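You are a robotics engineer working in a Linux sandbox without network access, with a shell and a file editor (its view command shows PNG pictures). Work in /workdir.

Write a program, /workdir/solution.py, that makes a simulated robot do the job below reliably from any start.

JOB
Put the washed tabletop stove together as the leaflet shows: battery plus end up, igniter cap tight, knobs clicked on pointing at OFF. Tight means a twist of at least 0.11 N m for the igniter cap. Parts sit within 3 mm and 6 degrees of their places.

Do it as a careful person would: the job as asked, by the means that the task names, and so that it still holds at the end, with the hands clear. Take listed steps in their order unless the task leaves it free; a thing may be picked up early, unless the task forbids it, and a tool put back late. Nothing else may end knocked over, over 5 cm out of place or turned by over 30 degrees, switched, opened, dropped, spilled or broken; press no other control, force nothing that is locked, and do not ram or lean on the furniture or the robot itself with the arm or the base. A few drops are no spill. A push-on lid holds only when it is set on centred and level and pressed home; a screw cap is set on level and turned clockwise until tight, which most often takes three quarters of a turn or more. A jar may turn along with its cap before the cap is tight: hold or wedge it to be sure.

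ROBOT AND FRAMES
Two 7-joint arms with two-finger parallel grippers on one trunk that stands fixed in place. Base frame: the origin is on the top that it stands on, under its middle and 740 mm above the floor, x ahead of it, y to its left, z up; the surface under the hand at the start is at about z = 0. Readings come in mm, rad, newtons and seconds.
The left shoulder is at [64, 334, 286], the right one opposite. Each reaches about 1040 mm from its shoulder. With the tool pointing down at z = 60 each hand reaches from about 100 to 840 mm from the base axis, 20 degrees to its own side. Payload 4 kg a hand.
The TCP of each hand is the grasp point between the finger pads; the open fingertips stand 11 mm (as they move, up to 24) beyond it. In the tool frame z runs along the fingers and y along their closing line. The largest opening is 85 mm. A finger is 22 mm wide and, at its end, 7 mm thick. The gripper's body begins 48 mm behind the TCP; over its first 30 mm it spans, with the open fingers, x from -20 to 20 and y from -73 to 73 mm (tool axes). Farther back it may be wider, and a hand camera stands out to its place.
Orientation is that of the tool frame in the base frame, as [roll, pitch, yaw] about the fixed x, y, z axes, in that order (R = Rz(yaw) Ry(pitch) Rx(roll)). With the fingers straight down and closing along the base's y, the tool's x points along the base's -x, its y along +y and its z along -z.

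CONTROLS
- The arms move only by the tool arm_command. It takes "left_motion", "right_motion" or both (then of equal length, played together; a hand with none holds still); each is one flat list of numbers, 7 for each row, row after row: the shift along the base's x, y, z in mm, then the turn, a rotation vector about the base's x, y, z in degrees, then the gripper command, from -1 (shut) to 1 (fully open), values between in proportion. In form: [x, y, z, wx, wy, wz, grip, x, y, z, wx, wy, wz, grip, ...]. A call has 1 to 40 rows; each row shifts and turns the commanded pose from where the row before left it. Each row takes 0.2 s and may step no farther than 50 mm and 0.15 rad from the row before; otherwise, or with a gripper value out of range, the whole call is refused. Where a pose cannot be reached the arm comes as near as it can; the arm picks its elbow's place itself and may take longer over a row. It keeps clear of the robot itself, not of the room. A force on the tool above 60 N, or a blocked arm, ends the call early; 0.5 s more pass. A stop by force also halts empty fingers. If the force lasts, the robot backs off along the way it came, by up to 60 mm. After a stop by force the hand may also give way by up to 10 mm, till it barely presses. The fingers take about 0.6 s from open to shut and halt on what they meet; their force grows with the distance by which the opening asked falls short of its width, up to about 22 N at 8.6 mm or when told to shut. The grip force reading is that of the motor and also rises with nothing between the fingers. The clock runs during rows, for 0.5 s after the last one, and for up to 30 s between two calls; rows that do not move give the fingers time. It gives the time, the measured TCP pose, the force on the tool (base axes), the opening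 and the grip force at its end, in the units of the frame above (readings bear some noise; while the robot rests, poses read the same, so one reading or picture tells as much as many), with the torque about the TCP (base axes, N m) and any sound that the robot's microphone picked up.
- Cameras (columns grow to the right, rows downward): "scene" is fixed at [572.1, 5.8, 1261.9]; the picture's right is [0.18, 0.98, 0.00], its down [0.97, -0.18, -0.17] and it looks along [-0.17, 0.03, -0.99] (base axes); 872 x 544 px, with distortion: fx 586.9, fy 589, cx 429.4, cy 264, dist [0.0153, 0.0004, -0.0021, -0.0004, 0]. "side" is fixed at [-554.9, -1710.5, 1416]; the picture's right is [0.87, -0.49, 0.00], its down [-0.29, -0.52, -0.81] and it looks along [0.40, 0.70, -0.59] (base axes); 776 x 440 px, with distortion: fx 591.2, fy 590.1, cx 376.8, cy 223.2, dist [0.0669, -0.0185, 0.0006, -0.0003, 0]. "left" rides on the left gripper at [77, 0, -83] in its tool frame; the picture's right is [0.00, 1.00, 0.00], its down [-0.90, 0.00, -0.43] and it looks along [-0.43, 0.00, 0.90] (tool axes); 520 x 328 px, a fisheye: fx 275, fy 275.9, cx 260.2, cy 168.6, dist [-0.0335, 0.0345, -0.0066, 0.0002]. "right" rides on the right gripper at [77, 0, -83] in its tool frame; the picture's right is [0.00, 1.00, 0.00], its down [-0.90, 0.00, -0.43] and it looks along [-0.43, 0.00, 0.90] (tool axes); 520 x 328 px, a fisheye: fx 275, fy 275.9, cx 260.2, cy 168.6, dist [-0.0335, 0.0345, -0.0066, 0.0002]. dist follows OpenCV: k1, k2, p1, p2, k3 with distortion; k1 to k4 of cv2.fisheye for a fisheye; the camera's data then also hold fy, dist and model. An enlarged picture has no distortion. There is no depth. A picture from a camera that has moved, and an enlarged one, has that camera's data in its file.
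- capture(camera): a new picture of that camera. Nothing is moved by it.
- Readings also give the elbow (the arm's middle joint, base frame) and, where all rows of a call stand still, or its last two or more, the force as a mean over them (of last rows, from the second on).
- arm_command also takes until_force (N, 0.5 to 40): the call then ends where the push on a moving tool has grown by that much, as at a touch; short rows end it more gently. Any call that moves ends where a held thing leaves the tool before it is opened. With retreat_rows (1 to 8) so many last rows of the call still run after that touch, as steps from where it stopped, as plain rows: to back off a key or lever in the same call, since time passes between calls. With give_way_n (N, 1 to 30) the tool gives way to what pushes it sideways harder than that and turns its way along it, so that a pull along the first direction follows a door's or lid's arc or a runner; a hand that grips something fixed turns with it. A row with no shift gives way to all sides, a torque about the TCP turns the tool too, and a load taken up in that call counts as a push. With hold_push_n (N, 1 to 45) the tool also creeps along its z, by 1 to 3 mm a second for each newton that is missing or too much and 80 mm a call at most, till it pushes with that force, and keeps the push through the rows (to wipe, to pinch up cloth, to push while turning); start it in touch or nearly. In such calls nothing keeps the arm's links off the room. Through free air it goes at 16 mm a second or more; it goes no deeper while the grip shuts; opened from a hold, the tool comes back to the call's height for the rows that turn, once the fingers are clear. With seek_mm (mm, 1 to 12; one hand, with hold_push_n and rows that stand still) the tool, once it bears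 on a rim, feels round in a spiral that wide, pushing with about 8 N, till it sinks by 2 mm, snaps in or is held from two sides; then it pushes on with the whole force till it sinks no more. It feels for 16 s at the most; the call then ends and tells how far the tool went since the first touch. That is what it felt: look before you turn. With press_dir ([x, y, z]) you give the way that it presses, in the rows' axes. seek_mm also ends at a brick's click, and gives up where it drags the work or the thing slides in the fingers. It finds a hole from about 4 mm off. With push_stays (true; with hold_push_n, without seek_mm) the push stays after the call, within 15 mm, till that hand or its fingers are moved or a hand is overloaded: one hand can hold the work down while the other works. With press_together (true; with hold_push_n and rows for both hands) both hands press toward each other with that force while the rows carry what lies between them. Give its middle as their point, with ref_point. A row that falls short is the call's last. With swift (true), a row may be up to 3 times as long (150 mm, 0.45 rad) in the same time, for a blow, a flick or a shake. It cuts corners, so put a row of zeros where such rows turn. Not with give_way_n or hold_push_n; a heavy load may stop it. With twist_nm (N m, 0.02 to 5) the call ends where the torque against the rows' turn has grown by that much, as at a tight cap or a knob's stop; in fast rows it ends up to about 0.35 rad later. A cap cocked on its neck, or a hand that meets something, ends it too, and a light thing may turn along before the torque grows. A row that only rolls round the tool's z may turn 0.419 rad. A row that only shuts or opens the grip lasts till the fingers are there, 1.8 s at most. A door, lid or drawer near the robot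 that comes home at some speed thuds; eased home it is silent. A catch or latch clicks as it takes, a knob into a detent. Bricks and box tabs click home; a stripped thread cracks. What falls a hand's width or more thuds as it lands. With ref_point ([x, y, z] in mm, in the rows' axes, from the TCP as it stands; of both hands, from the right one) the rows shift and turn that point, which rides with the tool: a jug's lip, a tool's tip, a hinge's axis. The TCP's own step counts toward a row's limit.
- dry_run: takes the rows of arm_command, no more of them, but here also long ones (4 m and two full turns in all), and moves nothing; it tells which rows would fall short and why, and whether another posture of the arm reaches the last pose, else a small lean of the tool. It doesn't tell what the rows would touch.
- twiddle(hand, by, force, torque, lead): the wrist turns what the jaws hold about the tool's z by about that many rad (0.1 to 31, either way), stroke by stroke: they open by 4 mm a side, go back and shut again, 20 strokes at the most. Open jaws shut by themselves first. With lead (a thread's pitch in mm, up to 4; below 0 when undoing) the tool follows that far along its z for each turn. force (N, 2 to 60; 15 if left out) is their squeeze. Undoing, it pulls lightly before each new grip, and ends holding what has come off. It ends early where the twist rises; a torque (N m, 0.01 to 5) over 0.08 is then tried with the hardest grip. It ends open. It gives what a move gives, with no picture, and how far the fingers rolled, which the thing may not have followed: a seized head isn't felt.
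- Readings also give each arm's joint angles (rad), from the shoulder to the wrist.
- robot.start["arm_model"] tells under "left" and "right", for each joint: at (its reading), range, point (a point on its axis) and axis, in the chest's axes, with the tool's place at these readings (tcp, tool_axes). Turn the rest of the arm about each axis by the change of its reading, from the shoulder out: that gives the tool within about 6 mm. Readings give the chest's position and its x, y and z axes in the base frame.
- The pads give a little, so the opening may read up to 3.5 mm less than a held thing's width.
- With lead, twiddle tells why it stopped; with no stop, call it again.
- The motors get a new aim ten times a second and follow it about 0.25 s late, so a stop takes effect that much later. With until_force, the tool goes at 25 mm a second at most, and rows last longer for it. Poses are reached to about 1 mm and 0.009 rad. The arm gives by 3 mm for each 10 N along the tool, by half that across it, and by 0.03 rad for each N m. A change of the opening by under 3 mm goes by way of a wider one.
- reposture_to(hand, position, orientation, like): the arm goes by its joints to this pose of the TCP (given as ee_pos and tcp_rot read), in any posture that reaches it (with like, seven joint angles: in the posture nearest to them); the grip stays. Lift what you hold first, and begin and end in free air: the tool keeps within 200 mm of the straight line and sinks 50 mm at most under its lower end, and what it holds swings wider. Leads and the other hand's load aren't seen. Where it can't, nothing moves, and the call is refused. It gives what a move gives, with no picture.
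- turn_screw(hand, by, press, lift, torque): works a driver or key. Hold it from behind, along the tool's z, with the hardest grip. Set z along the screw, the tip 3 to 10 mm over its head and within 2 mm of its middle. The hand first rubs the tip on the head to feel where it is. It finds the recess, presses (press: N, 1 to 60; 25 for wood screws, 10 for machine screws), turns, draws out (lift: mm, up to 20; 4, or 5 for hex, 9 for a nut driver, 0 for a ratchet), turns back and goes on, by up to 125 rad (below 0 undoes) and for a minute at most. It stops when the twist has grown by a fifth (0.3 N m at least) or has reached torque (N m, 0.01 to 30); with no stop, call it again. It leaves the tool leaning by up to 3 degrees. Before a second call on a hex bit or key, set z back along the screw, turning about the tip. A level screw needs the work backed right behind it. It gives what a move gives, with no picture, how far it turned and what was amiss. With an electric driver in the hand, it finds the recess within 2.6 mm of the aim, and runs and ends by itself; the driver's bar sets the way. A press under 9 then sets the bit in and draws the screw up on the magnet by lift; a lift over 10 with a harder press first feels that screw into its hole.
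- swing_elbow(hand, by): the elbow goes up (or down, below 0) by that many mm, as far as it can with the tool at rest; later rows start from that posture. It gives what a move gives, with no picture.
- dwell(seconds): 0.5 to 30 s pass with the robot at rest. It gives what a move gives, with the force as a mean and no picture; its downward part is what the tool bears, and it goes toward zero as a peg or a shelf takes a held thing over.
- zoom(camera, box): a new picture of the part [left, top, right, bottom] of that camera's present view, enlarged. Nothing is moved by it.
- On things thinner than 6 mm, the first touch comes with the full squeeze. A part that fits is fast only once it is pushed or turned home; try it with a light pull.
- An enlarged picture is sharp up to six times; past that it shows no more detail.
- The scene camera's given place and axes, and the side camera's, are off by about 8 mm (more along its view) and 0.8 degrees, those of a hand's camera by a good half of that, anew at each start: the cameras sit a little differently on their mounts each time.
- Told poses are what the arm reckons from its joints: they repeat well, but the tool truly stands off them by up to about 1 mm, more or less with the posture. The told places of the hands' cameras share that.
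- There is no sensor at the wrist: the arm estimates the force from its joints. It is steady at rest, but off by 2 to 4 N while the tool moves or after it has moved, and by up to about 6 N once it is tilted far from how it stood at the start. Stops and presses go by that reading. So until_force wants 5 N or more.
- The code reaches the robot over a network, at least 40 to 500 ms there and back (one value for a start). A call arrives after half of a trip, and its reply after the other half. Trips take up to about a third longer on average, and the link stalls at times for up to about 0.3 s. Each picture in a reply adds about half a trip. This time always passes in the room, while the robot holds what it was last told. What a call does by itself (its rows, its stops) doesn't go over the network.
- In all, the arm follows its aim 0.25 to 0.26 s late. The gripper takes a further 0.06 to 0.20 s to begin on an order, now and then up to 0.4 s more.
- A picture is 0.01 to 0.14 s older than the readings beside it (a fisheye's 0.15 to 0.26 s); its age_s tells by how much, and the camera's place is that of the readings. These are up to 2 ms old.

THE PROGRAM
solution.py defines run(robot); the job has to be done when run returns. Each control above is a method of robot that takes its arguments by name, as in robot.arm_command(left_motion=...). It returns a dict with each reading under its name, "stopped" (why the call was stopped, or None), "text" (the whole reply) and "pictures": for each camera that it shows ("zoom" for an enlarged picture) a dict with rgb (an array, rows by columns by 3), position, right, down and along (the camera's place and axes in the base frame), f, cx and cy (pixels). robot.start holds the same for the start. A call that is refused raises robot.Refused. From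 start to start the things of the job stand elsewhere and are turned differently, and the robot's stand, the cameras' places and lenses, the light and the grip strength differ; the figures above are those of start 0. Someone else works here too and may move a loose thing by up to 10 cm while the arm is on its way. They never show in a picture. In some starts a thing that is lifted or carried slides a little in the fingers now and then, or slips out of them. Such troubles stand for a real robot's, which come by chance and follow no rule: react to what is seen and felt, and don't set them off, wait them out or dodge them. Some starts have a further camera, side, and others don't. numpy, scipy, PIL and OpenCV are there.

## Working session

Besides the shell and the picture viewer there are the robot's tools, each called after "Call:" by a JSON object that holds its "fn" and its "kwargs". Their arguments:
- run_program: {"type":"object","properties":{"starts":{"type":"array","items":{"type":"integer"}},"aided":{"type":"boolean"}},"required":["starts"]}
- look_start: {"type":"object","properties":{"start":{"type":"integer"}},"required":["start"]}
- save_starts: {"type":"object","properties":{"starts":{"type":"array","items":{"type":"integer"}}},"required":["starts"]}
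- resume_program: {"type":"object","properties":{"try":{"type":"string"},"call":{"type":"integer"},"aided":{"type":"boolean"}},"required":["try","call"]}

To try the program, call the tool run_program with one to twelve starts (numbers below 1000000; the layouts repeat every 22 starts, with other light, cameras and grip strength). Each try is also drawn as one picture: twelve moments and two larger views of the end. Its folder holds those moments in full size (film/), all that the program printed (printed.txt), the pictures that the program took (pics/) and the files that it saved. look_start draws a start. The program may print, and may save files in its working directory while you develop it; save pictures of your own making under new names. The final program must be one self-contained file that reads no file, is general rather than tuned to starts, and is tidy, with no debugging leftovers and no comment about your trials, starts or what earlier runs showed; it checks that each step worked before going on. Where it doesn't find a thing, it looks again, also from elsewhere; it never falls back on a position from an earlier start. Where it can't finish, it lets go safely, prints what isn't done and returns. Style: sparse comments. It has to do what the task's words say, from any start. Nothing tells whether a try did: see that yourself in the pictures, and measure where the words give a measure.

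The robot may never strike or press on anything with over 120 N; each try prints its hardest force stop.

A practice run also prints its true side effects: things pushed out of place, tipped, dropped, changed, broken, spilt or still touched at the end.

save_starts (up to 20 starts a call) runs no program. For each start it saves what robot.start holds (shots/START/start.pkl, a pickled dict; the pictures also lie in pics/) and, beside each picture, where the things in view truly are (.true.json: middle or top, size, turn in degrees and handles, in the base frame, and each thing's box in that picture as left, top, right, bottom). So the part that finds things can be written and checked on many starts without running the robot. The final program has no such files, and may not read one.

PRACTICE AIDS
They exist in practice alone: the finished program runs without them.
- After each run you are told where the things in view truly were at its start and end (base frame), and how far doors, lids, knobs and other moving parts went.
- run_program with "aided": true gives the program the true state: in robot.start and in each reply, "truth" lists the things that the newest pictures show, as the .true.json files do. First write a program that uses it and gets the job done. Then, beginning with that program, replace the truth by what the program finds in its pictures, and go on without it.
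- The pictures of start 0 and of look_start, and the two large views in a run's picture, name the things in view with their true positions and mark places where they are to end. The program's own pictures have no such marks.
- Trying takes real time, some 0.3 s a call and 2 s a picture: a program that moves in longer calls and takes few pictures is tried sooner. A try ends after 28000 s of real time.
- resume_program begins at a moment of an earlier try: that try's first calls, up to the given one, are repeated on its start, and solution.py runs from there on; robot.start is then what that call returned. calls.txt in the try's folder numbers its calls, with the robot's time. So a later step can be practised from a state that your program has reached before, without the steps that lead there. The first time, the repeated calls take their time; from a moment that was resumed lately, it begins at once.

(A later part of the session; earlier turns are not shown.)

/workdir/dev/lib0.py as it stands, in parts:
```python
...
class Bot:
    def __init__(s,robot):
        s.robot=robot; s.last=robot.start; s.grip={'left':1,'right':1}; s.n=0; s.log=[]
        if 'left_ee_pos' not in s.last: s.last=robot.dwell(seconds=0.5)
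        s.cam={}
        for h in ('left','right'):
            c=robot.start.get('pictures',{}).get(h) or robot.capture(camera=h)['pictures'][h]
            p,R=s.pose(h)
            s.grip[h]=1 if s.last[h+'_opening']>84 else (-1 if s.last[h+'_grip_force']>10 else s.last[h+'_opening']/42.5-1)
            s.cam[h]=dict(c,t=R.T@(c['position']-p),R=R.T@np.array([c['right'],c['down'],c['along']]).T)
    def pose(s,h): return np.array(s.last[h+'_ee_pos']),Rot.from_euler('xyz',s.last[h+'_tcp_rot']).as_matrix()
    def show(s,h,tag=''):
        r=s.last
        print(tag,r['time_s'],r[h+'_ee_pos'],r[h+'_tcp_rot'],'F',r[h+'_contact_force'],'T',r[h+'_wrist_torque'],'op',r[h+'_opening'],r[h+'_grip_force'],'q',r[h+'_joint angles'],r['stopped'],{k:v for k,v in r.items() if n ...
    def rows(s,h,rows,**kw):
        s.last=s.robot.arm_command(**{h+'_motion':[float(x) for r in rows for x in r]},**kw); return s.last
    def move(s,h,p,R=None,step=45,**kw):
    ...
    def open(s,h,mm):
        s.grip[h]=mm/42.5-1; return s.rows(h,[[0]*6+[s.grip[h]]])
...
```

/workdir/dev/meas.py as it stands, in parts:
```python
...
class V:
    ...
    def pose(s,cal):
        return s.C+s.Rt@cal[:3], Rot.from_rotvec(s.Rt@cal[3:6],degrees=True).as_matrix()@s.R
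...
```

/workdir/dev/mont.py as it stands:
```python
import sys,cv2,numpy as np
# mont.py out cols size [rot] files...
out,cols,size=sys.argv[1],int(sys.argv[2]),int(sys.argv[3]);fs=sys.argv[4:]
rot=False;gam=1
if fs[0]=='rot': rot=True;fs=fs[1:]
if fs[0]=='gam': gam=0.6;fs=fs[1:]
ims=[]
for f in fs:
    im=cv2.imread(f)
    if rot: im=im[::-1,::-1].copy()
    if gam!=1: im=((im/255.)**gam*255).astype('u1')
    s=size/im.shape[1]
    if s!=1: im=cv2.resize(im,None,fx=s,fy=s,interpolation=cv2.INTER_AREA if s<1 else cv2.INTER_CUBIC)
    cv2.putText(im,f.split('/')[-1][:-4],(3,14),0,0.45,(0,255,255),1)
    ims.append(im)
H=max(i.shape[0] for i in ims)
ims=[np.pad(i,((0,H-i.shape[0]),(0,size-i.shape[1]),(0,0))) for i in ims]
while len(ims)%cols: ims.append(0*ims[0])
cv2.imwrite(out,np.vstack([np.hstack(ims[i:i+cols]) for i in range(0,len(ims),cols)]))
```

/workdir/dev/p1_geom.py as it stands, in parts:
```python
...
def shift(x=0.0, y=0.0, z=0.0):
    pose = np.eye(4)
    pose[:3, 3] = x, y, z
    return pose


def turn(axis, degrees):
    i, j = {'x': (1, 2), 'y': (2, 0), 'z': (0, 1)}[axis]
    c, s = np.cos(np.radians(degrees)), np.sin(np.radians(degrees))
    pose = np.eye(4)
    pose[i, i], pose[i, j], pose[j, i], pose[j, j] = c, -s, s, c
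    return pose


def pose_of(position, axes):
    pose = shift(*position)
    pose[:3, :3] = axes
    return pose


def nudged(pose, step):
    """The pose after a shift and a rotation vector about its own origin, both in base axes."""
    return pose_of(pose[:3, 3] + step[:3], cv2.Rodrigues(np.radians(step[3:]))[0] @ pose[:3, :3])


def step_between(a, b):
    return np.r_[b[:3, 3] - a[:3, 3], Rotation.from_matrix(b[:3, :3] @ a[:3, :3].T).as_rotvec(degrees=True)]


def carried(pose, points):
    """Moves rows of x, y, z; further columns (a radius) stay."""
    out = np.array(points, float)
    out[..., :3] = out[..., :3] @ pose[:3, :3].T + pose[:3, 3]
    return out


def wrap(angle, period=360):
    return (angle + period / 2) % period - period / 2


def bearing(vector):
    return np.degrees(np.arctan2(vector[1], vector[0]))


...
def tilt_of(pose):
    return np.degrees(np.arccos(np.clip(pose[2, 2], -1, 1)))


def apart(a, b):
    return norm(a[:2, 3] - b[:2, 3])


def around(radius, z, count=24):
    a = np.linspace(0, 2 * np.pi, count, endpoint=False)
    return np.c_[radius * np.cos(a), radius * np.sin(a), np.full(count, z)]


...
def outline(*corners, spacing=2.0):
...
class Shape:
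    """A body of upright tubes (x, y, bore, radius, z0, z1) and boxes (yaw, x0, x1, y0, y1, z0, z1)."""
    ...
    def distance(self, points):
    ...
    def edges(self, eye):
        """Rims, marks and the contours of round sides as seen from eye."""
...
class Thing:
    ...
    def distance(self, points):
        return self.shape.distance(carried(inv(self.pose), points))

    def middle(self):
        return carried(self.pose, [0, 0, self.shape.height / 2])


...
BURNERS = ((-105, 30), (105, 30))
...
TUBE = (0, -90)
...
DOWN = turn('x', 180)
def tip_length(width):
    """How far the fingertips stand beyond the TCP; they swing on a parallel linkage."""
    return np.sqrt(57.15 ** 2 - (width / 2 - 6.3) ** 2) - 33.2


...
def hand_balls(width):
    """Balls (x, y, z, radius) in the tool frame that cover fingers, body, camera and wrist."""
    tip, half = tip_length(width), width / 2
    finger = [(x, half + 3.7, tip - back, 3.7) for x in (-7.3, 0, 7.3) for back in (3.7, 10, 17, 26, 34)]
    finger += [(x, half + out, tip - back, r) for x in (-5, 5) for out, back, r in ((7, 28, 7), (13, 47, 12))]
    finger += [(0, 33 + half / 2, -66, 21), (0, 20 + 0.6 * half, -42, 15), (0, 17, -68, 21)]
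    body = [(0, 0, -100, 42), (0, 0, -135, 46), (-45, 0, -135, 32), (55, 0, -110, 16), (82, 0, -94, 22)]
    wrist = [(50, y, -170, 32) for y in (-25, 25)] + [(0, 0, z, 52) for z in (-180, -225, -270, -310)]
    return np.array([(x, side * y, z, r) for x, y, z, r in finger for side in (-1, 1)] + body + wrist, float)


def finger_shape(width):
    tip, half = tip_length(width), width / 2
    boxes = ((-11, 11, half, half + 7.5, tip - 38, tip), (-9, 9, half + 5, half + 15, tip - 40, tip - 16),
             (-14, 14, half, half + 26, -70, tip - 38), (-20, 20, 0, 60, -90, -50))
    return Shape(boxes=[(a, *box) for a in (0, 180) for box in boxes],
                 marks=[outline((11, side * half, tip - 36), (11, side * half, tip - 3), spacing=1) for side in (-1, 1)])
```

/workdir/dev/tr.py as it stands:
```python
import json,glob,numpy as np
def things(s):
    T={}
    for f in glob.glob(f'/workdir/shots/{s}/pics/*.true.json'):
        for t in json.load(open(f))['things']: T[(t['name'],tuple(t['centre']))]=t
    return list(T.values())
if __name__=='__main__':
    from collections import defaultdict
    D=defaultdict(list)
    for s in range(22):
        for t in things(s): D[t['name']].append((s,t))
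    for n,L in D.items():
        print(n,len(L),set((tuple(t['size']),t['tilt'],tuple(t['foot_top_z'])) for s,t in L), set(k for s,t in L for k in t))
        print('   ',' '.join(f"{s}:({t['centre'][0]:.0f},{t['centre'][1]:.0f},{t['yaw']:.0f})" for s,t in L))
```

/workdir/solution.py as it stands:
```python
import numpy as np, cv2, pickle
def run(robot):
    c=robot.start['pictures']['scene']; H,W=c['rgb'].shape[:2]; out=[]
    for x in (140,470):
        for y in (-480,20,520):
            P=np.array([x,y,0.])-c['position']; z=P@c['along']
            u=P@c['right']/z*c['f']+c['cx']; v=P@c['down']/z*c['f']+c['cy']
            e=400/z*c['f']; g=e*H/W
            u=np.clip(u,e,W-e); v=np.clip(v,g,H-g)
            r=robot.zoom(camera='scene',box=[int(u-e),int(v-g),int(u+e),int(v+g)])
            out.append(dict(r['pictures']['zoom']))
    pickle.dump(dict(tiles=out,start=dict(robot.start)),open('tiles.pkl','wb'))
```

View /workdir/pics/m.png

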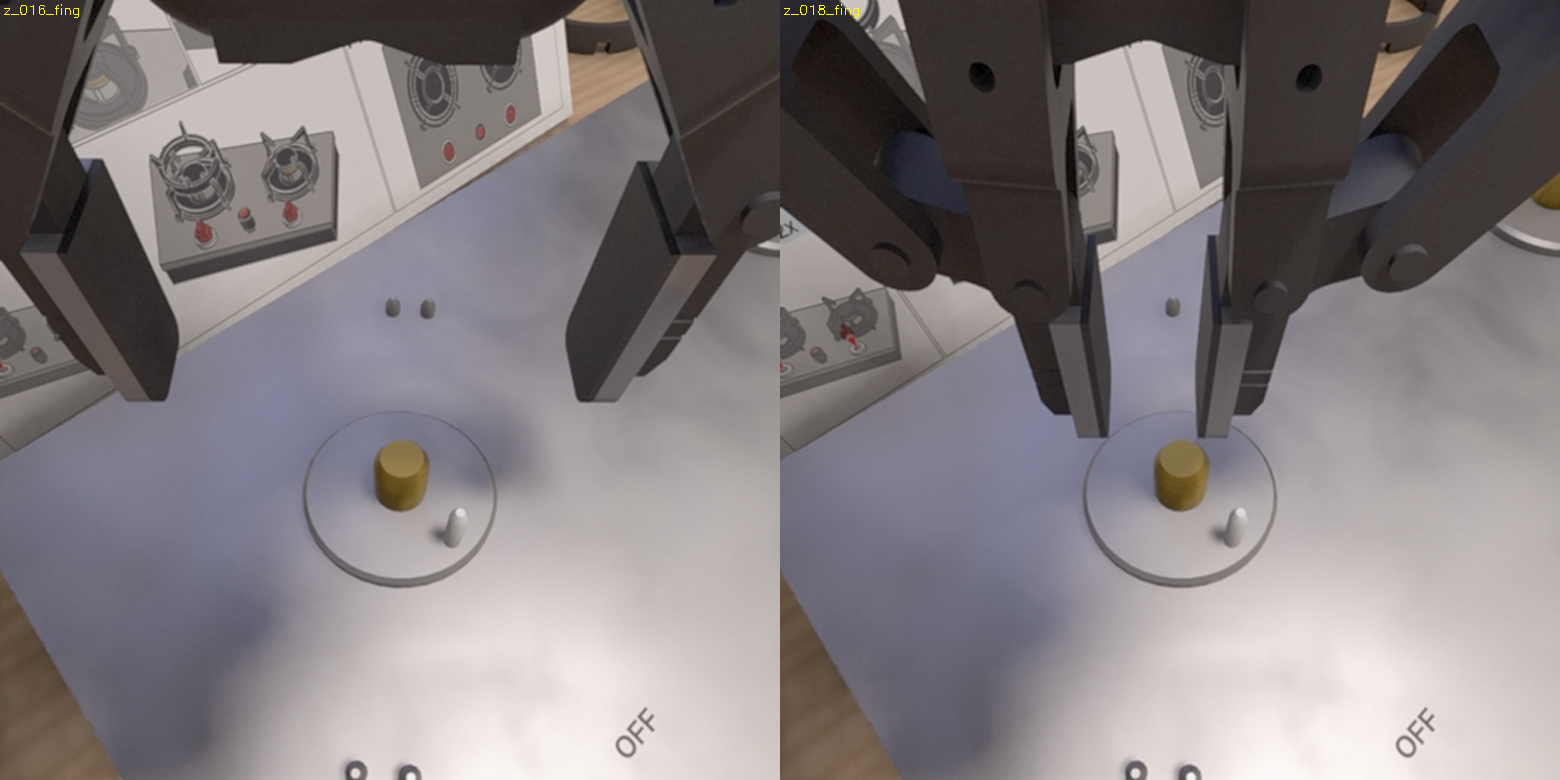

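```bash
cd /workdir; python3 - <<'E'
s=open('dev/p1_geom.py').read()
s=s.replace("""    finger += [(x, half + out, tip - back, r) for x in (-5, 5) for out, back, r in ((7, 28, 7), (13, 47, 12))]
""","""    finger += [(0, half + 7, tip - back, 7) for back in (14, 23, 32)]
    finger += [(x, half + 14, tip - 47, 13) for x in (-5, 5)]
""")
s=s.replace("""(-9, 9, half + 5, half + 15, tip - 40, tip - 16)""","""(-8, 8, half + 5, half + 15, tip - 40, tip - 7)""")
s=s.replace("""    return Shape(boxes=[(a, *box) for a in (0, 180) for box in boxes],
                 marks=[outline((11, side * half, tip - 36), (11, side * half, tip - 3), spacing=1) for side in (-1, 1)])
""","""    return Shape(boxes=[(a, *box) for a in (0, 180) for box in boxes])
""")
open('dev/p1_geom.py','w').write(s)
E
cat > dev/p3_arm.py <<'E'


# ---------------------------------------------------------------- arms

UPPER_ARM, FOREARM, WRIST = 420.8, 314.3, 309.5
JOINT_LIMITS = np.array([2.95, 2.1, 2.95, 2.5, 2.95, 2.0, 2.98])
ROW_MM, ROW_DEGREES = 45, 8.4


class Trouble(Exception):
    pass


def heading_of(tool):
    """The bearing of the hand's camera side."""
    return bearing(tool[:3, 1]) + 90


def between(a, b, mm=ROW_MM, degrees=ROW_DEGREES):
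    """Poses after a up to b, no farther apart than the given steps."""
    step = step_between(a, b)
    count = int(np.ceil(max(norm(step[:3]) / mm, norm(step[3:]) / degrees, 1e-6)))
    return [nudged(a, step * (i + 1) / count) for i in range(count)]


def gap_between(balls, others):
    return (norm(balls[:, None, :3] - others[:, :3], axis=2) - balls[:, 3:] - others[:, 3]).min()


class Arm:
    """One arm: its kinematics, its readings and its rows. Joint angles have the same signs on both sides."""

    def __init__(self, robot, readings, name):
        self.robot, self.readings, self.name = robot, readings, name
        self.side = 1 if name == 'left' else -1
        self.signs = np.array([-1, 1, 1, 1, 1, 1, 1] if name == 'left' else [1, 1, -1, 1, -1, 1, -1])
        self.shoulder = np.array([60, 330 * self.side, 285.8])
        self.width = 85

    def reading(self, name):
        return np.array(self.readings[f'{self.name}_{name}'], float)

    @property
    def tool(self):
        return pose_of(self.reading('ee_pos'), Rotation.from_euler('xyz', self.reading('tcp_rot')).as_matrix())

    @property
    def joints(self):
        return self.reading('joint angles') * self.signs

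    @property
    def opening(self):
        return float(np.clip(self.reading('opening'), 0, 85))

    def to_wrist(self, tool):
        return tool[:3, 3] - WRIST * tool[:3, 2] - self.shoulder

    def polar_pose(self, azimuth, radius, z, twist=0):
        return shift(*self.shoulder[:2], z) @ turn('z', azimuth) @ shift(radius) @ turn('z', twist) @ DOWN

    def posture(self, tool):
        """Joint angles with the elbow on top."""
        w = self.to_wrist(tool)
        bend = np.arccos(np.clip((w @ w - UPPER_ARM ** 2 - FOREARM ** 2) / (2 * UPPER_ARM * FOREARM), -1, 1))
        pitch = (np.arctan2(norm(w[:2]), w[2])
                 - np.arctan2(FOREARM * np.sin(bend), UPPER_ARM + FOREARM * np.cos(bend)))
        rest = turn('y', -np.degrees(pitch + bend)) @ turn('z', -bearing(w)) @ tool @ turn('z', 180)
        roll = wrap(bearing(rest[:3, 2]), 180)
        rest = turn('z', -roll) @ rest
        return np.array([np.radians(bearing(w)), pitch, 0, bend, np.radians(roll),
                         np.arctan2(rest[0, 2], rest[2, 2]), np.arctan2(rest[1, 0], rest[1, 1])])

    def strain(self, tool):
        """0 for an easy pose, rising to 1 at the end of what the joints allow."""
        q = self.posture(tool)
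        twist = abs(wrap(heading_of(tool) - np.degrees(q[0])))
        return max(0, (abs(q[0]) - 1.8) / 0.7, (0.25 - q[1]) / 0.17, (q[3] - 2.3) / 0.18, (0.8 - q[3]) / 0.5,
                   (abs(q[4]) - 0.6) / 0.8, (abs(q[5]) - 1.7) / 0.25, (twist - 110) / 52, (abs(q[6]) - 2.3) / 0.55)

    def chain(self, q):
        """Elbow, wrist, tool pose and Jacobian."""
        frame, points, axes = shift(*self.shoulder), [], []
        for angle, axis, length in zip(np.degrees(q), 'zyzyzyz', (0, 0, UPPER_ARM, 0, FOREARM, 0, WRIST)):
            points.append(frame[:3, 3])
            axes.append(frame[:3, 'xyz'.index(axis)])
            frame = frame @ turn(axis, angle) @ shift(z=length)
        jacobian = np.c_[np.cross(axes, frame[:3, 3] - np.array(points)), np.degrees(axes)].T
        return points[3], points[5], frame @ turn('z', 180), jacobian

    def follow(self, q, goal):
        """The joint angles that a row leads to: the arm moves its joints as little as it can."""
        for gain in (0.5, 1, 1):
            _, _, tool, jacobian = self.chain(q)
            q = q + gain * np.linalg.lstsq(jacobian, step_between(tool, goal), rcond=None)[0]
        return q

    def link_balls(self, q):
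        elbow, wrist, _, _ = self.chain(q)
        return np.vstack([np.linspace([*self.shoulder, 62], [*elbow, 62], 8)[1:],
                          np.linspace([*elbow, 56], [*wrist, 52], 7)[1:]])

    def balls(self):
        return np.vstack([self.link_balls(self.joints), carried(self.tool, hand_balls(round(self.opening)))])

    def call(self, control, **arguments):
        self.readings.update(getattr(self.robot, control)(**arguments))
        return self.readings['stopped']

    def rows(self, steps, **options):
        """Plays the steps and returns why they were stopped, if they were."""
        for i in range(0, len(steps), 40):
            motion = [float(v) for step in steps[i:i + 40] for v in (*step, self.width / 42.5 - 1)]
            stopped = self.call('arm_command', **{f'{self.name}_motion': motion}, **options)
            if stopped:
                return stopped
        return None

    def glide(self, *goals, mm=ROW_MM, rest=0, **options):
        poses = [self.tool]
        for goal in goals:
            poses += between(poses[-1], goal, mm)
        return self.rows([step_between(a, b) for a, b in zip(poses, poses[1:])] + [np.zeros(6)] * rest, **options)

    def grip(self, width):
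        self.width = width
        self.rows([np.zeros(6)])


class Room:
    """What stands in the way. Walls may be anywhere outside the area that the things span."""

    def __init__(self):
        self.things = []
        pole = [(-160 * t, 0, 0, 22, 60 + 610 * t, 150 + 610 * t) for t in np.linspace(0, 1, 9)]
        bracket = [(x, 0, 0, r, 0, 122) for x, r in ((-75, 38), (-35, 34), (0, 48), (45, 34))]
        self.mast = Thing('mast', shift(), Shape(pole + bracket + [(-140, 0, 0, 75, 700, 960)]))
        self.pillars = Thing('pillars', shift(), Shape([(60, y, 0, 52, 0, 345) for y in (-330, 330)]))

    def of_kind(self, kind):
        return [t for t in self.things if t.kind == kind]

    def far_corner(self):
        corner = np.array([600.0, 402.0])
        for t in self.things:
            corner = np.maximum(corner, carried(t.pose, t.shape.edges((0, 0))[:, :3])[:, :2].max(0) + 20)
        return corner

    def wall_gap(self, balls):
        return (self.far_corner() - balls[:, :2] - balls[:, 3:]).min()

    def gap(self, balls, skip=()):
        gaps = [self.wall_gap(balls)]
        for t in [self.mast, self.pillars] + self.things:
            near = balls[norm(balls[:, :3] - t.middle(), axis=1) - balls[:, 3] < t.shape.radius + t.shape.height + 25]
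            if len(near) and t not in skip:
                gaps.append((t.distance(near[:, :3]) - near[:, 3]).min())
        return min(gaps)

    def columns(self, skip=()):
        """Upright cylinders (x, y, radius, top) that cover everything."""
        columns = [self.mast.shape.tubes[:, [0, 1, 3, 5]], self.pillars.shape.tubes[:, [0, 1, 3, 5]]]
        for t in self.things:
            if t.kind in ('stove', 'leaflet'):
                x0, x1, y0, y1 = t.shape.boxes[0, 1:5]
                grid = product(np.linspace(x0 + 15, x1 - 15, 10), np.linspace(y0 + 15, y1 - 15, 10))
                tops = carried(t.pose, [(x, y, t.shape.height, 22) for x, y in grid])
                columns.append(tops[:, [0, 1, 3, 2]])
            elif t not in skip:
                top = carried(t.pose, [(0, 0, 0), (0, 0, t.shape.height)])[:, 2].max()
                lying = np.sin(np.radians(tilt_of(t.pose)))
                columns.append([(*t.middle()[:2], t.shape.radius + lying * t.shape.height / 2,
                                 top + lying * t.shape.radius)])
        return np.vstack(columns)


def headroom(balls, columns, margin):
    """How far the balls are above the columns that come within the margin of them."""
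    near = norm(balls[:, None, :2] - columns[:, :2], axis=2) < balls[:, 3:] + columns[:, 2] + margin
    return np.where(near, balls[:, 2:3] - balls[:, 3:] - columns[:, 3], 1e3).min()


def arc(arm, start, goal, bulge):
    """Tool poses that take the wrist round the shoulder, so that the last joint never winds up."""
    ends = []
    for tool in (start, goal):
        w, heading = arm.to_wrist(tool), heading_of(tool)
        lean = step_between(DOWN, turn('z', -heading) @ tool)[3:]
        ends.append(np.r_[bearing(w), norm(w[:2]), tool[2, 3], wrap(heading - bearing(w)), lean])
    change = ends[1] - ends[0]
    length = np.hypot(np.radians(change[0]) * (ends[0][1] + ends[1][1]) / 2, abs(change[1]) + 2 * abs(bulge))
    count = int(np.ceil(max(length / 36, np.hypot(change[0] + change[3], norm(change[4:])) / 8, 1)))
    poses = []
    for t in np.linspace(0, 1, count + 1):
        azimuth, radius, z, twist, *lean = ends[0] + t * change
        tool = turn('z', azimuth + twist) @ nudged(DOWN, np.r_[0, 0, 0, lean])
        tool[:3, 3] = arm.polar_pose(azimuth, radius + bulge * np.sin(np.pi * t), 0)[:3, 3] + WRIST * tool[:3, 2]
        tool[2, 3] = z
        poses.append(tool)
    return poses


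def plan_route(room, arm, q, start, goal, balls, skip=()):
    """The lowest free way for the balls that ride on the tool.

    Gives legs of poses, with the elbow to be swung back up between them, the joint angles at the end
    and the space swept, or None.
    """
    columns, options = room.columns(skip), []
    tall = columns[:, 3] > 270
    for bulge in (0, -60, 60, -130, 130):
        poses = arc(arm, start, goal, bulge)
        margins = np.clip([min(apart(p, start), apart(p, goal)) for p in poses], 2, 22)
        lifts = [max(0, 18 - headroom(carried(p, balls), columns[~tall], m)) for p, m in zip(poses, margins)]
        z = np.array([p[2, 3] for p in poses])
        needed, index = z + lifts, np.arange(len(z))
        heights = np.max([z] + [needed[i] - 25 * np.maximum(abs(index - i) - 1, 0) for i in np.nonzero(lifts)[0]], 0)
        poses = [shift(z=h - p[2, 3]) @ p for p, h in zip(poses, heights)]
        options.append((heights.max() + 0.3 * abs(bulge), [start] + poses + [goal]))
        if not any(lifts) and len(poses) < 5:
            break
    for _, poses in sorted(options, key=lambda option: option[0]):
        poses = [p for a, b in zip(poses, poses[1:]) if not np.allclose(a, b, atol=1e-4) for p in between(a, b)]
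        route = rehearse(room, arm, q, poses or [goal], balls)
        if route:
            return route
    return None


def rehearse(room, arm, q, poses, balls):
    fixed = [room.mast] + room.of_kind('leaflet')
    corner = room.far_corner()

    def gap(spheres, obstacles):
        return min([(corner - spheres[:, :2] - spheres[:, 3:]).min()]
                   + [(t.distance(spheres[:, :3]) - spheres[:, 3]).min() for t in obstacles])

    def sound(angles, tool):
        elbow, _, reached, _ = arm.chain(angles)
        return (norm(step_between(reached, tool)) < 1 and (abs(angles) < JOINT_LIMITS).all() and angles[3] > 0.15
                and gap(arm.link_balls(angles), fixed) > least_arm
                and norm(elbow - arm.chain(arm.posture(tool))[0]) < 170 and abs(angles[2]) < 1.4)

    least_arm = min(5, gap(arm.link_balls(q), fixed) - 2)
    least_hand = min(2, gap(carried(arm.chain(q)[2], balls), fixed + [room.pillars]) - 2)
    legs, swept = [[]], []
    for tool in poses:
        after = arm.follow(q, tool)
        if not sound(after, tool):
            after = arm.follow(arm.posture(arm.chain(q)[2]), tool)
            legs.append([])
            if not sound(after, tool) or after[1] < 0.03 or len(legs) > 6:
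                return None
        if gap(carried(tool, balls), fixed + [room.pillars]) < least_hand:
            return None
        q = after
        legs[-1].append(tool)
        swept += [arm.link_balls(q), carried(tool, balls[balls[:, 3] > 12])]
    return legs, q, np.vstack(swept)
E
cat > dev/e3.py <<'E'


import pickle
def run(robot):
    rd=dict(robot.start)
    if 'left_ee_pos' not in rd: rd.update(robot.dwell(seconds=.5))
    L,R=Arm(robot,rd,'left'),Arm(robot,rd,'right')
    room=Room(); N={'tabletop stove':'stove','knob bezel':'bezel','stove knob':'knob'}
    for t in robot.start['truth']:
        room.things.append(Thing(N.get(t['name'],t['name']),shift(*t['centre'][:2])@turn('z',t['yaw'])))
    room.things.append(Thing('leaflet',shift(500,124)@turn('y',-60)))
    S=room.of_kind('stove')[0].pose
    n=[0]
    def show(a,tag):
        print(tag,rd['time_s'],a.reading('ee_pos'),'F',a.reading('contact_force'),'T',a.reading('wrist_torque'),'op',a.opening,a.reading('grip_force'),'q',a.joints.round(2),rd['stopped'])
    def keep(c,name,a=None,r=None):
        c=dict(c)
        if a: c['tool']=a.tool;c['opening']=a.opening;c['hand']=a.name;c['Rt']=a.tool[:3,:3]
        c['truth']=r.get('truth')
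        cv2.imwrite(f'z_{n[0]:03d}_{name}.png',c.pop('rgb')[...,::-1]);pickle.dump(c,open(f'z_{n[0]:03d}_{name}.pkl','wb'));n[0]+=1
    def hz(a,name,kind=None,box=(110,28,410,328)):
        r=robot.zoom(camera=a.name,box=list(box));keep(r['pictures']['zoom'],name,a,r)
        for t in r.get('truth') or []:
            if N.get(t['name'],t['name'])==kind: print('   truth',t['centre'],t['yaw'],t['tilt'],t['foot_top_z'])
    def go(a,goal,skip=(),extra=None):
        b=hand_balls(round(a.width))
        if extra is not None: b=np.vstack([b,extra])
        rt=plan_route(room,a,a.joints,a.tool,goal,b,skip)
        if not rt: print('no route',goal[:3,3]); raise Trouble
        for i,leg in enumerate(rt[0]):
            if i: a.call('swing_elbow',hand=a.name,by=300);show(a,'swing');print(rd['text'][:150])
            if leg: a.glide(*leg,rest=2)
        print('   predicted',rt[1].round(2),'got',a.joints.round(2))
    def do(a,th,G,opening,goal,drop,name,hook=None):
        T=th.pose@G; a.width=opening
        go(a,shift(z=70)@T);hz(a,name+'_look')
        a.glide(shift(z=8)@T);a.glide(T,until_force=10);show(a,name+' down')
        a.grip(0);show(a,'grip');Tg=a.tool
        a.glide(shift(z=50)@T,rest=4);show(a,'lifted');hz(a,name+'_held',th.kind)
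        P=goal@G; ex=carried(inv(G),np.c_[around(th.shape.radius-5,5,16),np.full(16,5)])
        go(a,shift(z=drop+25)@P,[th],ex);hz(a,name+'_over',th.kind)
        a.glide(shift(z=drop+3)@P,rest=2)
        a.glide(shift(z=-2)@P,mm=4,until_force=8);show(a,'set %s'%P[:3,3].round(1));print(rd['text'][:260])
        if a.tool[2,3]>P[2,3]+2.5:
            a.rows([np.zeros(6)]*3,hold_push_n=10,seek_mm=4);show(a,'seek');print(rd['text'][:360])
        if hook: hook(a)
        a.grip(opening);a.glide(shift(z=70)@a.tool,rest=2);hz(a,name+'_done',th.kind)
        th.pose=goal
    def G(x,y,tip,width,heading): return shift(x,y,tip+tip_length(width))@turn('z',heading)@DOWN
    def near(kind,x,y): return min(room.of_kind(kind),key=lambda t:norm(t.pose[:2,3]-[x,y]))
    try:
        L.call('swing_elbow',hand='left',by=300);show(L,'swing');print(rd['text'][:300])
        R.call('swing_elbow',hand='right',by=300);show(R,'swing');print(rd['text'][:300])
        go(L,L.polar_pose(0,380,200));go(R,R.polar_pose(-20,380,200))
        B=S@shift(*BURNERS[0]);B0=shift(*B[:3,3])
        t=near('drip pan',443,646);t.pose=shift(*t.pose[:3,3])
        do(L,t,G(0,-60.75,6,2.5,0),20,B0@shift(z=70),24,'pan')
        go(L,L.polar_pose(80,330,200))
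        t=near('burner head',192,-236)
        t=near('flame ring',367,-248);t.pose=shift(*t.pose[:3,3])@turn('z',40)
        h=near('burner head',122,-79)
        do(R,h,G(0,0,8,50,180),66,S@shift(*BURNERS[1],74),20,'head')
        do(R,t,G(0,0,3,50,0),66,S@shift(*BURNERS[1],95.5)@turn('z',130),6,'ring')
        t=near('burner cap',470,-256);t.pose=shift(*t.pose[:3,3])@turn('z',30)
        do(R,t,G(0,0,4.5,52,0),68,S@shift(*BURNERS[1],104.5)@turn('z',130),6,'cap')
        go(R,R.polar_pose(0,380,200))
        t=near('pan support',429,459);t.pose=t.pose@turn('z',-90)
        do(L,t,turn('z',-45)@G(42,0,47,5.8,0),24,B@turn('z',90)@shift(z=70),24,'sup')
        go(L,L.polar_pose(80,330,200))
        t=near('wok ring',621,-205)
        do(R,t,turn('z',-112.5)@G(54.2,0,4,7.5,90),26,B@turn('z',90)@shift(z=124),8,'wok')
        t=near('battery',438,-340);t.pose=shift(*t.pose[:3,3])@turn('z',30)
        do(R,t,G(0,0,40,14,0),34,S@shift(*TUBE,52)@turn('z',150),40,'bat')
    except Trouble: pass
E
cat dev/p1_geom.py dev/p3_arm.py dev/e3.py > solution.py
cat > dev/mock.py <<'E'
import sys,pickle,numpy as np,importlib.util
from scipy.spatial.transform import Rotation as Rot
sys.path.insert(0,'/workdir/dev')
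from tr import things
def load(f='/workdir/solution.py'):
    sp=importlib.util.spec_from_file_location('sol',f);m=importlib.util.module_from_spec(sp);sys.modules['sol']=m;sp.loader.exec_module(m);return m
class Mock:
    class Refused(Exception): pass
    def __init__(s,m,n):
        s.m=m;s.start=pickle.load(open(f'/workdir/shots/{n}/start.pkl','rb'));s.start['truth']=things(n)
        s.rd={k:v for k,v in s.start.items() if k!='pictures'};s.rd['text']='';s.rd['stopped']=None;s.arms={h:m.Arm(s,s.rd,h) for h in ('left','right')};s.calls=0;s.swings=0;s.repos=0
    def put(s,h,q,T):
        a=s.arms[h];s.rd[h+'_joint angles']=q*a.signs;s.rd[h+'_ee_pos']=T[:3,3];s.rd[h+'_tcp_rot']=Rot.from_matrix(T[:3,:3]).as_euler('xyz')
        if (abs(q)>[3.05,2.19,3.05,2.53,3.05,2.04,3.05]).any() or q[3]<.04: print('!!LIMIT',h,q.round(2))
        g=s.m.gap_between(s.arms['left'].balls(),s.arms['right'].balls())
        if g<10: print('!!ARMS',round(g))
    def arm_command(s,left_motion=None,right_motion=None,**k):
        h='left' if left_motion else 'right';a=s.arms[h];s.calls+=1
        for r in np.reshape(left_motion or right_motion,(-1,7)):
            assert np.linalg.norm(r[:3])<=50 and np.linalg.norm(r[3:6])<=8.59 and abs(r[6])<=1
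            T=s.m.nudged(a.tool,r[:6]);s.put(h,a.follow(a.joints,T),T);s.rd['time_s']+=.2;s.rd[h+'_opening']=(r[6]+1)*42.5
        s.rd['time_s']+=.7;return s.rd
    def swing_elbow(s,hand,by):
        a=s.arms[hand];s.put(hand,a.posture(a.tool),a.tool);s.swings+=1;s.rd['time_s']+=2;return s.rd
    def reposture_to(s,hand,position,orientation,like):
        a=s.arms[hand];s.put(hand,np.array(like)*a.signs,s.m.pose_of(position,Rot.from_euler('xyz',orientation).as_matrix()));s.repos+=1;s.rd['time_s']+=6;return s.rd
    def zoom(s,camera,box): return dict(pictures=dict(zoom=dict(rgb=np.zeros((8,8,3),'u1'))))
if __name__=='__main__':
    m=load();m.run(Mock(m,int(sys.argv[1])))
E
mkdir -p /tmp/w; cd /tmp/w; time python3 /workdir/dev/mock.py 0 | grep -v '^$' | cut -c1-170 | grep -v -e grip -e lifted
```

```text
swing 2.0 [459.8 -10.9 380.4] F [0. 0. 0.] T [0. 0. 0.] op 85.0 0.0 q [-0.71  0.53  0.    0.9   0.    1.7   2.43] None
swing 4.0 [ 370.5 -534.7  327. ] F [0. 0. 0.] T [0. 0. 0.] op 85.0 0.0 q [-0.58  0.15  0.    1.63 -0.    1.36  2.56] None
   predicted [-0.58  0.37  0.77  1.88 -0.31  1.01  0.32] got [-0.58  0.37  0.77  1.88 -0.31  1.01  0.32]
   predicted [-0.71  0.32  0.47  1.88 -0.17  0.98  0.18] got [-0.71  0.32  0.47  1.88 -0.17  0.98  0.18]
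   predicted [ 0.18  0.68  0.63  1.76 -0.51  0.87  1.04] got [ 0.18  0.68  0.63  1.76 -0.51  0.87  1.04]
pan down 19.49999999999997 [443.         585.25        29.72644377] F [0. 0. 0.] T [0. 0. 0.] op 20.0 0.0 q [ 0.24  0.8   0.54  1.8  -0.61  0.71  1.12] None
   predicted [-1.1   0.38  0.78  2.09 -0.37  0.81 -0.09] got [-1.1   0.38  0.78  2.09 -0.37  0.81 -0.09]
set [357.2 168.8  99.7] 29.799999999999944 [357.16292818 168.75758018  97.72644377] F [0. 0. 0.] T [0. 0. 0.] op 0.0 0.0 q [-1.    0.49  0.68  2.16 -0.51  0.65  0.03] Non
no route [117.30389863 654.98655849 200.        ]
real	0m1.121s
user	0m1.078s
sys	0m0.112s
```

```bash
cd /workdir; python3 - <<'E'
s=open('dev/e3.py').read()
g="        go(L,L.polar_pose(0,380,200));go(R,R.polar_pose(-20,380,200))\n"
s=s.replace(g,'').replace("    try:\n","    try:\n"+g).replace('polar_pose(80,330,200)','polar_pose(55,320,170)')
open('dev/e3.py','w').write(s)
E
cat dev/p1_geom.py dev/p3_arm.py dev/e3.py > solution.py;cd /tmp/w; time python3 /workdir/dev/mock.py 0 | grep -v '^$' | cut -c1-130 | grep -e predicted -e swing -e route -e '!!'
```

```text
   predicted [-0.74  0.46  1.03  1.88 -0.45  1.06  0.47] got [-0.74  0.46  1.03  1.88 -0.45  1.06  0.47]
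   predicted [-0.35  0.29 -0.    1.88  0.    0.96 -0.  ] got [-0.35  0.29 -0.    1.88  0.    0.96 -0.  ]
swing 12.799999999999995 [440. 330. 200.] F [0. 0. 0.] T [0. 0. 0.] op 85.0 0.0 q [ 0.    0.29  0.    1.88 -0.    0.96  0.  ] None
swing 14.799999999999995 [ 417.0831959  -459.96765446  200.        ] F [0. 0. 0.] T [0. 0. 0.] op 85.0 0.0 q [-0.35  0.29  0.    1
   predicted [ 0.56  0.6   0.05  1.76 -0.04  0.78  0.62] got [ 0.56  0.6   0.05  1.76 -0.04  0.78  0.62]
   predicted [-0.49  0.3  -0.01  2.09  0.    0.75 -0.5 ] got [-0.49  0.3  -0.01  2.09  0.    0.75 -0.5 ]
   predicted [ 0.54  0.25  0.51  2.11 -0.16  0.82  0.19] got [ 0.54  0.25  0.51  2.11 -0.16  0.82  0.19]
   predicted [ 1.04  0.3   0.35  2.39 -0.22  0.48  1.56] got [ 1.04  0.3   0.35  2.39 -0.22  0.48  1.56]
   predicted [ 0.38  0.64  0.76  1.7  -0.5   1.01 -0.28] got [ 0.38  0.64  0.76  1.7  -0.5   1.01 -0.28]
   predicted [-0.13  0.43  0.5   2.23 -0.38  0.57 -0.03] got [-0.13  0.43  0.5   2.23 -0.38  0.57 -0.03]
   predicted [ 0.5   0.58  0.55  1.7  -0.35  0.97  0.46] got [ 0.5   0.58  0.55  1.7  -0.35  0.97  0.46]
   predicted [-0.14  0.58  0.45  1.91 -0.36  0.73  0.  ] got [-0.14  0.58  0.45  1.91 -0.36  0.73  0.  ]
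   predicted [ 0.5   0.56  0.55  1.68 -0.34  0.99  0.45] got [ 0.5   0.56  0.55  1.68 -0.34  0.99  0.45]
   predicted [-0.26  0.31  0.33  1.88 -0.12  0.97  0.13] got [-0.26  0.31  0.33  1.88 -0.12  0.97  0.13]
   predicted [ 0.28  0.44 -0.05  1.89  0.03  0.81  1.1 ] got [ 0.28  0.44 -0.05  1.89  0.03  0.81  1.1 ]
   predicted [-0.26  0.25 -0.14  1.98  0.05  0.91  0.34] got [-0.26  0.25 -0.14  1.98  0.05  0.91  0.34]
   predicted [ 0.54  0.25  0.51  2.11 -0.16  0.82  0.18] got [ 0.54  0.25  0.51  2.11 -0.16  0.82  0.18]
no route [ 609.26897292 -257.91524359   97.89308189]
real	0m1.598s
user	0m1.649s
sys	0m0.076s
```

```bash
cd /workdir; sed -i 's/shift(500,124)/shift(550,124)/' dev/e3.py
cat dev/p1_geom.py dev/p3_arm.py dev/e3.py > solution.py;cd /tmp/w; python3 /workdir/dev/mock.py 0 | grep -v '^$' | cut -c1-130 | grep -e predicted -e swing -e route -e '!!' | tail -5
```

```text
   predicted [ 0.54  0.25  0.51  2.11 -0.16  0.82  0.18] got [ 0.54  0.25  0.51  2.11 -0.16  0.82  0.18]
   predicted [ 0.01  0.79  0.23  1.4  -0.19  0.98  0.49] got [ 0.01  0.79  0.23  1.4  -0.19  0.98  0.49]
   predicted [ 0.95  0.75  0.25  1.17 -0.17  1.25  1.56] got [ 0.95  0.75  0.25  1.17 -0.17  1.25  1.56]
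   predicted [-0.36  0.43  0.44  1.99 -0.26  0.77 -0.29] got [-0.36  0.43  0.44  1.99 -0.26  0.77 -0.29]
   predicted [ 0.81  0.6   0.62  1.56 -0.38  1.1   0.46] got [ 0.81  0.6   0.62  1.56 -0.38  1.1   0.46]
```

Call:
{"fn": "run_program", "kwargs": {"starts": [0], "aided": true}}

```text
start 0: the program ran to its end; ended at 149 s after 105 calls; force stops 0; side effects: none; picture: runs/008_start0/film.png
truly, at the start (base frame, mm): tabletop stove middle [329.0, 124.0, 46.0], turned -89.0 degrees; drip pan middle [242.0, 618.0, 8.0], turned 3.0 degrees; burner head middle [122.0, -79.0, 13.0], turned -179.0 degrees; flame ring middle [454.0, -165.0, 7.0], turned 64.0 degrees; burner cap middle [330.0, -150.0, 6.0], turned -83.0 degrees; pan support middle [194.0, 444.0, 30.0], turned -81.0 degrees; knob bezel middle [117.0, -451.0, 5.0], turned -170.0 degrees; drip pan middle [443.0, 646.0, 8.0], turned -113.0 degrees; burner head middle [192.0, -236.0, 13.0], turned 89.0 degrees; flame ring middle [367.0, -248.0, 7.0], turned -84.0 degrees; burner cap middle [470.0, -256.0, 6.0], turned -82.0 degrees; pan support middle [429.0, 459.0, 30.0], turned 84.0 degrees; knob bezel middle [441.0, -443.0, 5.0], turned -64.0 degrees; wok ring middle [621.0, -205.0, 20.0], turned 10.0 degrees; battery middle [438.0, -340.0, 25.0], turned -166.0 degrees; stove knob middle [256.0, -351.0, 14.0], turned 25.0 degrees
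truly, at the end (base frame, mm): tabletop stove middle [329.0, 124.0, 46.0], turned -89.0 degrees; drip pan middle [242.0, 618.0, 8.0], turned 3.0 degrees; burner head middle [360.0, 19.0, 86.0], turned -89.0 degrees; flame ring middle [454.0, -165.0, 7.0], turned 64.0 degrees; burner cap middle [330.0, -150.0, 6.0], turned -83.0 degrees; pan support middle [194.0, 444.0, 30.0], turned -81.0 degrees; knob bezel middle [117.0, -451.0, 5.0], turned -170.0 degrees; drip pan middle [357.0, 229.0, 76.0], turned -113.0 degrees; burner head middle [192.0, -236.0, 13.0], turned 89.0 degrees; flame ring middle [361.0, 19.0, 100.0], turned -84.0 degrees; burner cap middle [361.0, 19.0, 106.0], turned -72.0 degrees; pan support middle [357.0, 230.0, 98.0], turned 91.0 degrees; knob bezel middle [441.0, -443.0, 5.0], turned -64.0 degrees; wok ring middle [359.0, 231.0, 140.0], turned 1.0 degrees; battery middle [239.0, 123.0, 77.0], turned -135.0 degrees; stove knob middle [256.0, -351.0, 14.0], turned 25.0 degrees
 [ 0.24  0.32  0.9   2.11 -0.33  0.86  0.38] got [ 0.21  0.3   0.94  2.13 -0.32  0.86  0.38]
   predicted [ 0.01  0.79  0.21  1.4  -0.18  0.98  0.49] got [ 0.01  0.79  0.21  1.39 -0.18  0.98  0.48]
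wok down 114.1 [ 608.1 -257.8   27.4] F [-1.  -1.3  2.2] T [ 0.41  0.05 -0.07] op 26.4 0.2 q [ 0.02  0.9   0.19  1.44 -0.2   0.83  0.49] None
grip 115.3 [ 608.3 -257.9   27.6] F [-0.1 -1.4  2.3] T [ 0.54  0.25 -0.06] op 9.2 21.9 q [ 0.02  0.9   0.19  1.44 -0.2   0.83  0.49] None
lifted 117.1 [ 609.5 -258.    77.6] F [-1.2 -2.  -1.3] T [ 0.33 -0.07 -0.14] op 9.2 22.1 q [ 0.02  0.82  0.19  1.41 -0.18  0.93  0.48] None
   truth [622.0, -204.0, 69.0] 10.0 1 [48.0, 90.0]
   predicted [ 0.96  0.75  0.22  1.17 -0.16  1.24  1.55] got [ 0.96  0.75  0.22  1.17 -0.16  1.24  1.54]
   truth [358.0, 231.0, 176.0] 1.0 1 [154.0, 198.0]
set [337.3 179.1 151.9] 124.8 [337.1 179.8 149.8] F [-2.9 -1.1 -1.8] T [-0.01  0.02  0.16] op 9.2 21.6 q [ 0.97  0.78  0.21  1.21 -0.16  1.16  1.56] None
time_s: 124.8
left_ee_pos: [244.3, 592.0, 170.1]
left_tcp_rot: [3.14, 0.002, 0.962]
left_contact_force: [-0.8, 0.8, 0.9]
left_wrist_torque: [0.04, -0.04, 0.09]
left_opening: 24.0
left_grip_force: 0.1
left_joint angles: [-0.209, 0.295, 0.937, 2.131, -0.318, 0.8
   truth [359.0, 231.0, 140.0] 1.0 0 [120.0, 160.0]
   predicted [-0.32  0.42  0.39  1.99 -0.23  0.77 -0.32] got [-0.35  0.44  0.44  1.98 -0.26  0.78 -0.29]
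bat down 133.7 [ 437.9 -338.9   64. ] F [-0.3 -2.5  0.7] T [ 0.56  0.   -0.01] op 33.6 0.0 q [-0.28  0.58  0.34  2.06 -0.36  0.56 -0.2 ] None
grip 135.1 [ 437.9 -338.9   64.1] F [ 0.1 -2.3  0.8] T [0.53 0.02 0.02] op 13.9 21.9 q [-0.27  0.58  0.34  2.06 -0.36  0.56 -0.2 ] None
lifted 136.8 [ 438.  -340.5  114.5] F [-2.1 -0.3  0.3] T [ 0.16 -0.36 -0.32] op 13.9 21.7 q [-0.33  0.48  0.41  2.   -0.29  0.71 -0.27] None
   truth [438.0, -341.0, 75.0] -166.0 0 [50.0, 100.0]
   predicted [ 0.81  0.6   0.61  1.56 -0.37  1.1   0.45] got [ 0.82  0.61  0.6   1.55 -0.38  1.09  0.45]
   truth [240.0, 122.0, 141.0] -135.0 1 [116.0, 166.0]
set [239.  122.4 115.9] 145.6 [238.8 123.3 116.4] F [-2.4 -2.8  4.2] T [ 0.24 -0.34 -0.18] op 13.9 21.6 q [ 0.85  0.7   0.55  1.63 -0.44  0.94  0.5 ] None
time_s: 145.6
left_ee_pos: [244.3, 592.0, 170.1]
left_tcp_rot: [3.14, 0.002, 0.962]
left_contact_force: [-1.4, 1.2, 0.6]
left_wrist_torque: [0.04, -0.26, 0.19]
left_opening: 24.0
left_grip_force: 0.2
left_joint angles: [-0.209, 0.295, 0.937, 2.131, -0.318, 0.8
   truth [239.0, 123.0, 77.0] -135.0 0 [52.0, 102.0]
```

```bash
ls /workdir/runs
```

```text
002_start1
004_start0
005_start0
006_start0
007_start14
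007_start2
007_start4
008_start0
```

```bash
cd /workdir; grep -v -e '^left_' -e '^time_s' -e '^right_' -e predicted runs/008_start0/printed.txt | sed 's/ T \[[^]]*\]//' | cut -c1-210 | head -52; ls -l --time-style=full-iso runs/008_start0/z_000*.png runs/008_start0/z_027*.png runs/008_start0/film.png; python3 dev/mont.py pics/m.png 7 270 rot gam $(for k in look held over done; do ls runs/008_start0/z_*_$k.png; done)
```

```text
swing 12.3 [440.1 329.9 200.7] F [0.1 0.1 1.7] op 85.0 0.1 q [-0.46  0.32  0.6   1.9  -0.22  0.99  0.24] None
swing 13.2 [ 416.7 -459.6  199.9] F [-1.2 -1.6  0.5] op 85.0 0.0 q [-0.33  0.29 -0.03  1.88  0.01  0.97 -0.01] None
pan down 17.8 [443.1 585.3  29.7] F [-0.9 -0.1  2. ] op 19.9 0.1 q [ 0.33  0.76  0.4   1.81 -0.46  0.67  1.  ] None
grip 19.0 [443.1 585.3  29.7] F [-0.9 -0.5  2.6] op 4.8 19.7 q [ 0.33  0.76  0.4   1.81 -0.46  0.67  1.  ] None
lifted 20.7 [442.9 584.9  79.5] F [-0.5  0.4  0.3] op 5.2 19.8 q [ 0.27  0.67  0.48  1.78 -0.42  0.79  0.96] None
   truth [242.0, 618.0, 8.0] 3.0 0 [0.0, 16.0]
   truth [443.0, 644.0, 58.0] -113.0 0 [49.0, 66.0]
   truth [242.0, 618.0, 8.0] 3.0 0 [0.0, 16.0]
   truth [358.0, 228.0, 127.0] -113.0 1 [118.0, 136.0]
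set [357.2 168.8  99.7] 28.1 [357.  168.9  98. ] F [-0.6  1.2  0.8] op 5.2 19.9 q [-0.85  0.43  0.47  2.17 -0.34  0.61 -0.14] None
   truth [242.0, 618.0, 8.0] 3.0 0 [0.0, 16.0]
   truth [357.0, 229.0, 76.0] -113.0 0 [68.0, 84.0]
head down 40.7 [121.4 -78.3  29.4] F [-1.9 -0.2  1.4] op 66.0 0.0 q [ 1.25  0.53  0.11  2.46 -0.35  0.16  1.66] None
grip 42.2 [121.3 -78.6  29.3] F [-2.8  0.1  1.4] op 50.4 22.3 q [ 1.25  0.53  0.11  2.46 -0.35  0.16  1.66] None
lifted 43.9 [122.5 -79.1  79. ] F [-1.3 -0.3 -2.1] op 50.4 22.2 q [ 1.09  0.37  0.29  2.41 -0.28  0.39  1.61] None
   truth [123.0, -79.0, 62.0] -180.0 0 [50.0, 75.0]
   truth [192.0, -236.0, 13.0] 89.0 0 [0.0, 25.0]
   truth [361.0, 20.0, 131.0] -90.0 0 [118.0, 143.0]
   truth [192.0, -236.0, 13.0] 89.0 0 [0.0, 25.0]
set [360.8  19.5 102.8] 50.9 [359.7  19.9 102.5] F [-3.5  0.7  4.2] op 50.4 21.4 q [ 0.41  0.73  0.71  1.74 -0.58  0.9  -0.22] None
   truth [360.0, 20.0, 86.0] -89.0 0 [73.0, 98.0]
   truth [192.0, -236.0, 13.0] 89.0 0 [0.0, 25.0]
ring down 58.4 [ 367.5 -247.8   23.6] F [-2.9 -1.   0.7] op 65.5 0.1 q [ 0.04  0.61  0.29  2.28 -0.58  0.31  0.13] None
grip 60.0 [ 367.2 -247.9   23.2] F [-2.6 -0.9  0.9] op 49.6 22.2 q [ 0.05  0.61  0.28  2.28 -0.58  0.3   0.13] None
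lifted 61.8 [ 366.8 -248.    73.9] F [-0.8 -1.4  0.5] op 49.6 21.5 q [-0.09  0.49  0.46  2.23 -0.45  0.5   0.02] None
   truth [454.0, -165.0, 7.0] 64.0 0 [0.0, 13.0]
   truth [367.0, -249.0, 57.0] -85.0 1 [50.0, 64.0]
   truth [454.0, -165.0, 7.0] 64.0 0 [0.0, 13.0]
   truth [361.0, 18.0, 134.0] -84.0 0 [127.0, 141.0]
set [360.8  19.5 119.3] 66.9 [361.1  19.4 117.5] F [-2.9 -2.7 -0.6] op 49.6 21.8 q [ 0.53  0.64  0.5   1.72 -0.38  0.89  0.48] None
   truth [454.0, -165.0, 7.0] 64.0 0 [0.0, 13.0]
   truth [361.0, 19.0, 100.0] -84.0 0 [93.0, 106.0]
cap down 74.1 [ 469.4 -256.2   25.9] F [-1.  -0.7  1.1] op 68.4 0.1 q [-0.07  0.73  0.36  1.95 -0.45  0.55  0.07] None
grip 75.8 [ 469.9 -256.2   26.1] F [-2.2 -1.4  1.1] op 52.0 22.3 q [-0.08  0.73  0.36  1.95 -0.45  0.55  0.06] None
lifted 77.5 [ 469.7 -255.8   74. ] F [-1.2  0.4 -1.3] op 52.0 21.8 q [-0.12  0.63  0.42  1.92 -0.39  0.68  0.01] None
   truth [330.0, -150.0, 6.0] -83.0 0 [0.0, 12.0]
   truth [469.0, -257.0, 55.0] -82.0 1 [48.0, 61.0]
   truth [330.0, -150.0, 6.0] -83.0 0 [0.0, 12.0]
   truth [361.0, 18.0, 141.0] -72.0 2 [134.0, 148.0]
set [360.8  19.5 129.4] 82.9 [361.1  20.  127.2] F [-1.3 -0.5 -0.8] op 52.0 22.1 q [ 0.53  0.62  0.5   1.71 -0.37  0.9   0.47] None
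   truth [330.0, -150.0, 6.0] -83.0 0 [0.0, 12.0]
   truth [361.0, 19.0, 106.0] -72.0 0 [100.0, 112.0]
sup down 94.5 [456.  426.3  70.7] F [-1.2  0.6  2.6] op 24.0 0.1 q [ 0.02  0.58  0.32  1.97 -0.3   0.63  1.42] None
grip 95.5 [456.  426.2  70.8] F [-1.   0.5  3.3] op 6.0 21.4 q [ 0.02  0.58  0.32  1.97 -0.3   0.63  1.42] None
lifted 97.3 [454.8 426.4 121. ] F [-0.7  0.8 -3.7] op 6.0 21.4 q [-0.02  0.48  0.36  1.93 -0.23  0.77  1.36] None
   truth [194.0, 444.0, 30.0] -81.0 0 [0.0, 60.0]
   truth [428.0, 460.0, 80.0] 84.0 0 [50.0, 111.0]
   truth [194.0, 444.0, 30.0] -81.0 0 [0.0, 60.0]
   truth [357.0, 230.0, 149.0] 91.0 0 [118.0, 179.0]
set [387.4 200.3 140.8] 103.6 [387.2 200.  138.8] F [-0.8  0.3 -1.2] op 6.0 21.1 q [-0.6   0.35  0.29  2.07 -0.14  0.74  0.55] None
   truth [194.0, 444.0, 30.0] -81.0 0 [0.0, 60.0]
   truth [357.0, 230.0, 98.0] 91.0 0 [68.0, 128.0]
-rw-r--r-- 1 agent agent 1624346 1970-01-01 00:00:00.000000000 +0000 runs/008_start0/film.png
-rw-r--r-- 1 agent agent  280153 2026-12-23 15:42:40.030548371 +0000 runs/008_start0/z_000_pan_look.png
-rw-r--r-- 1 agent agent  359651 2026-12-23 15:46:11.650556106 +0000 runs/008_start0/z_027_bat_done.png
```

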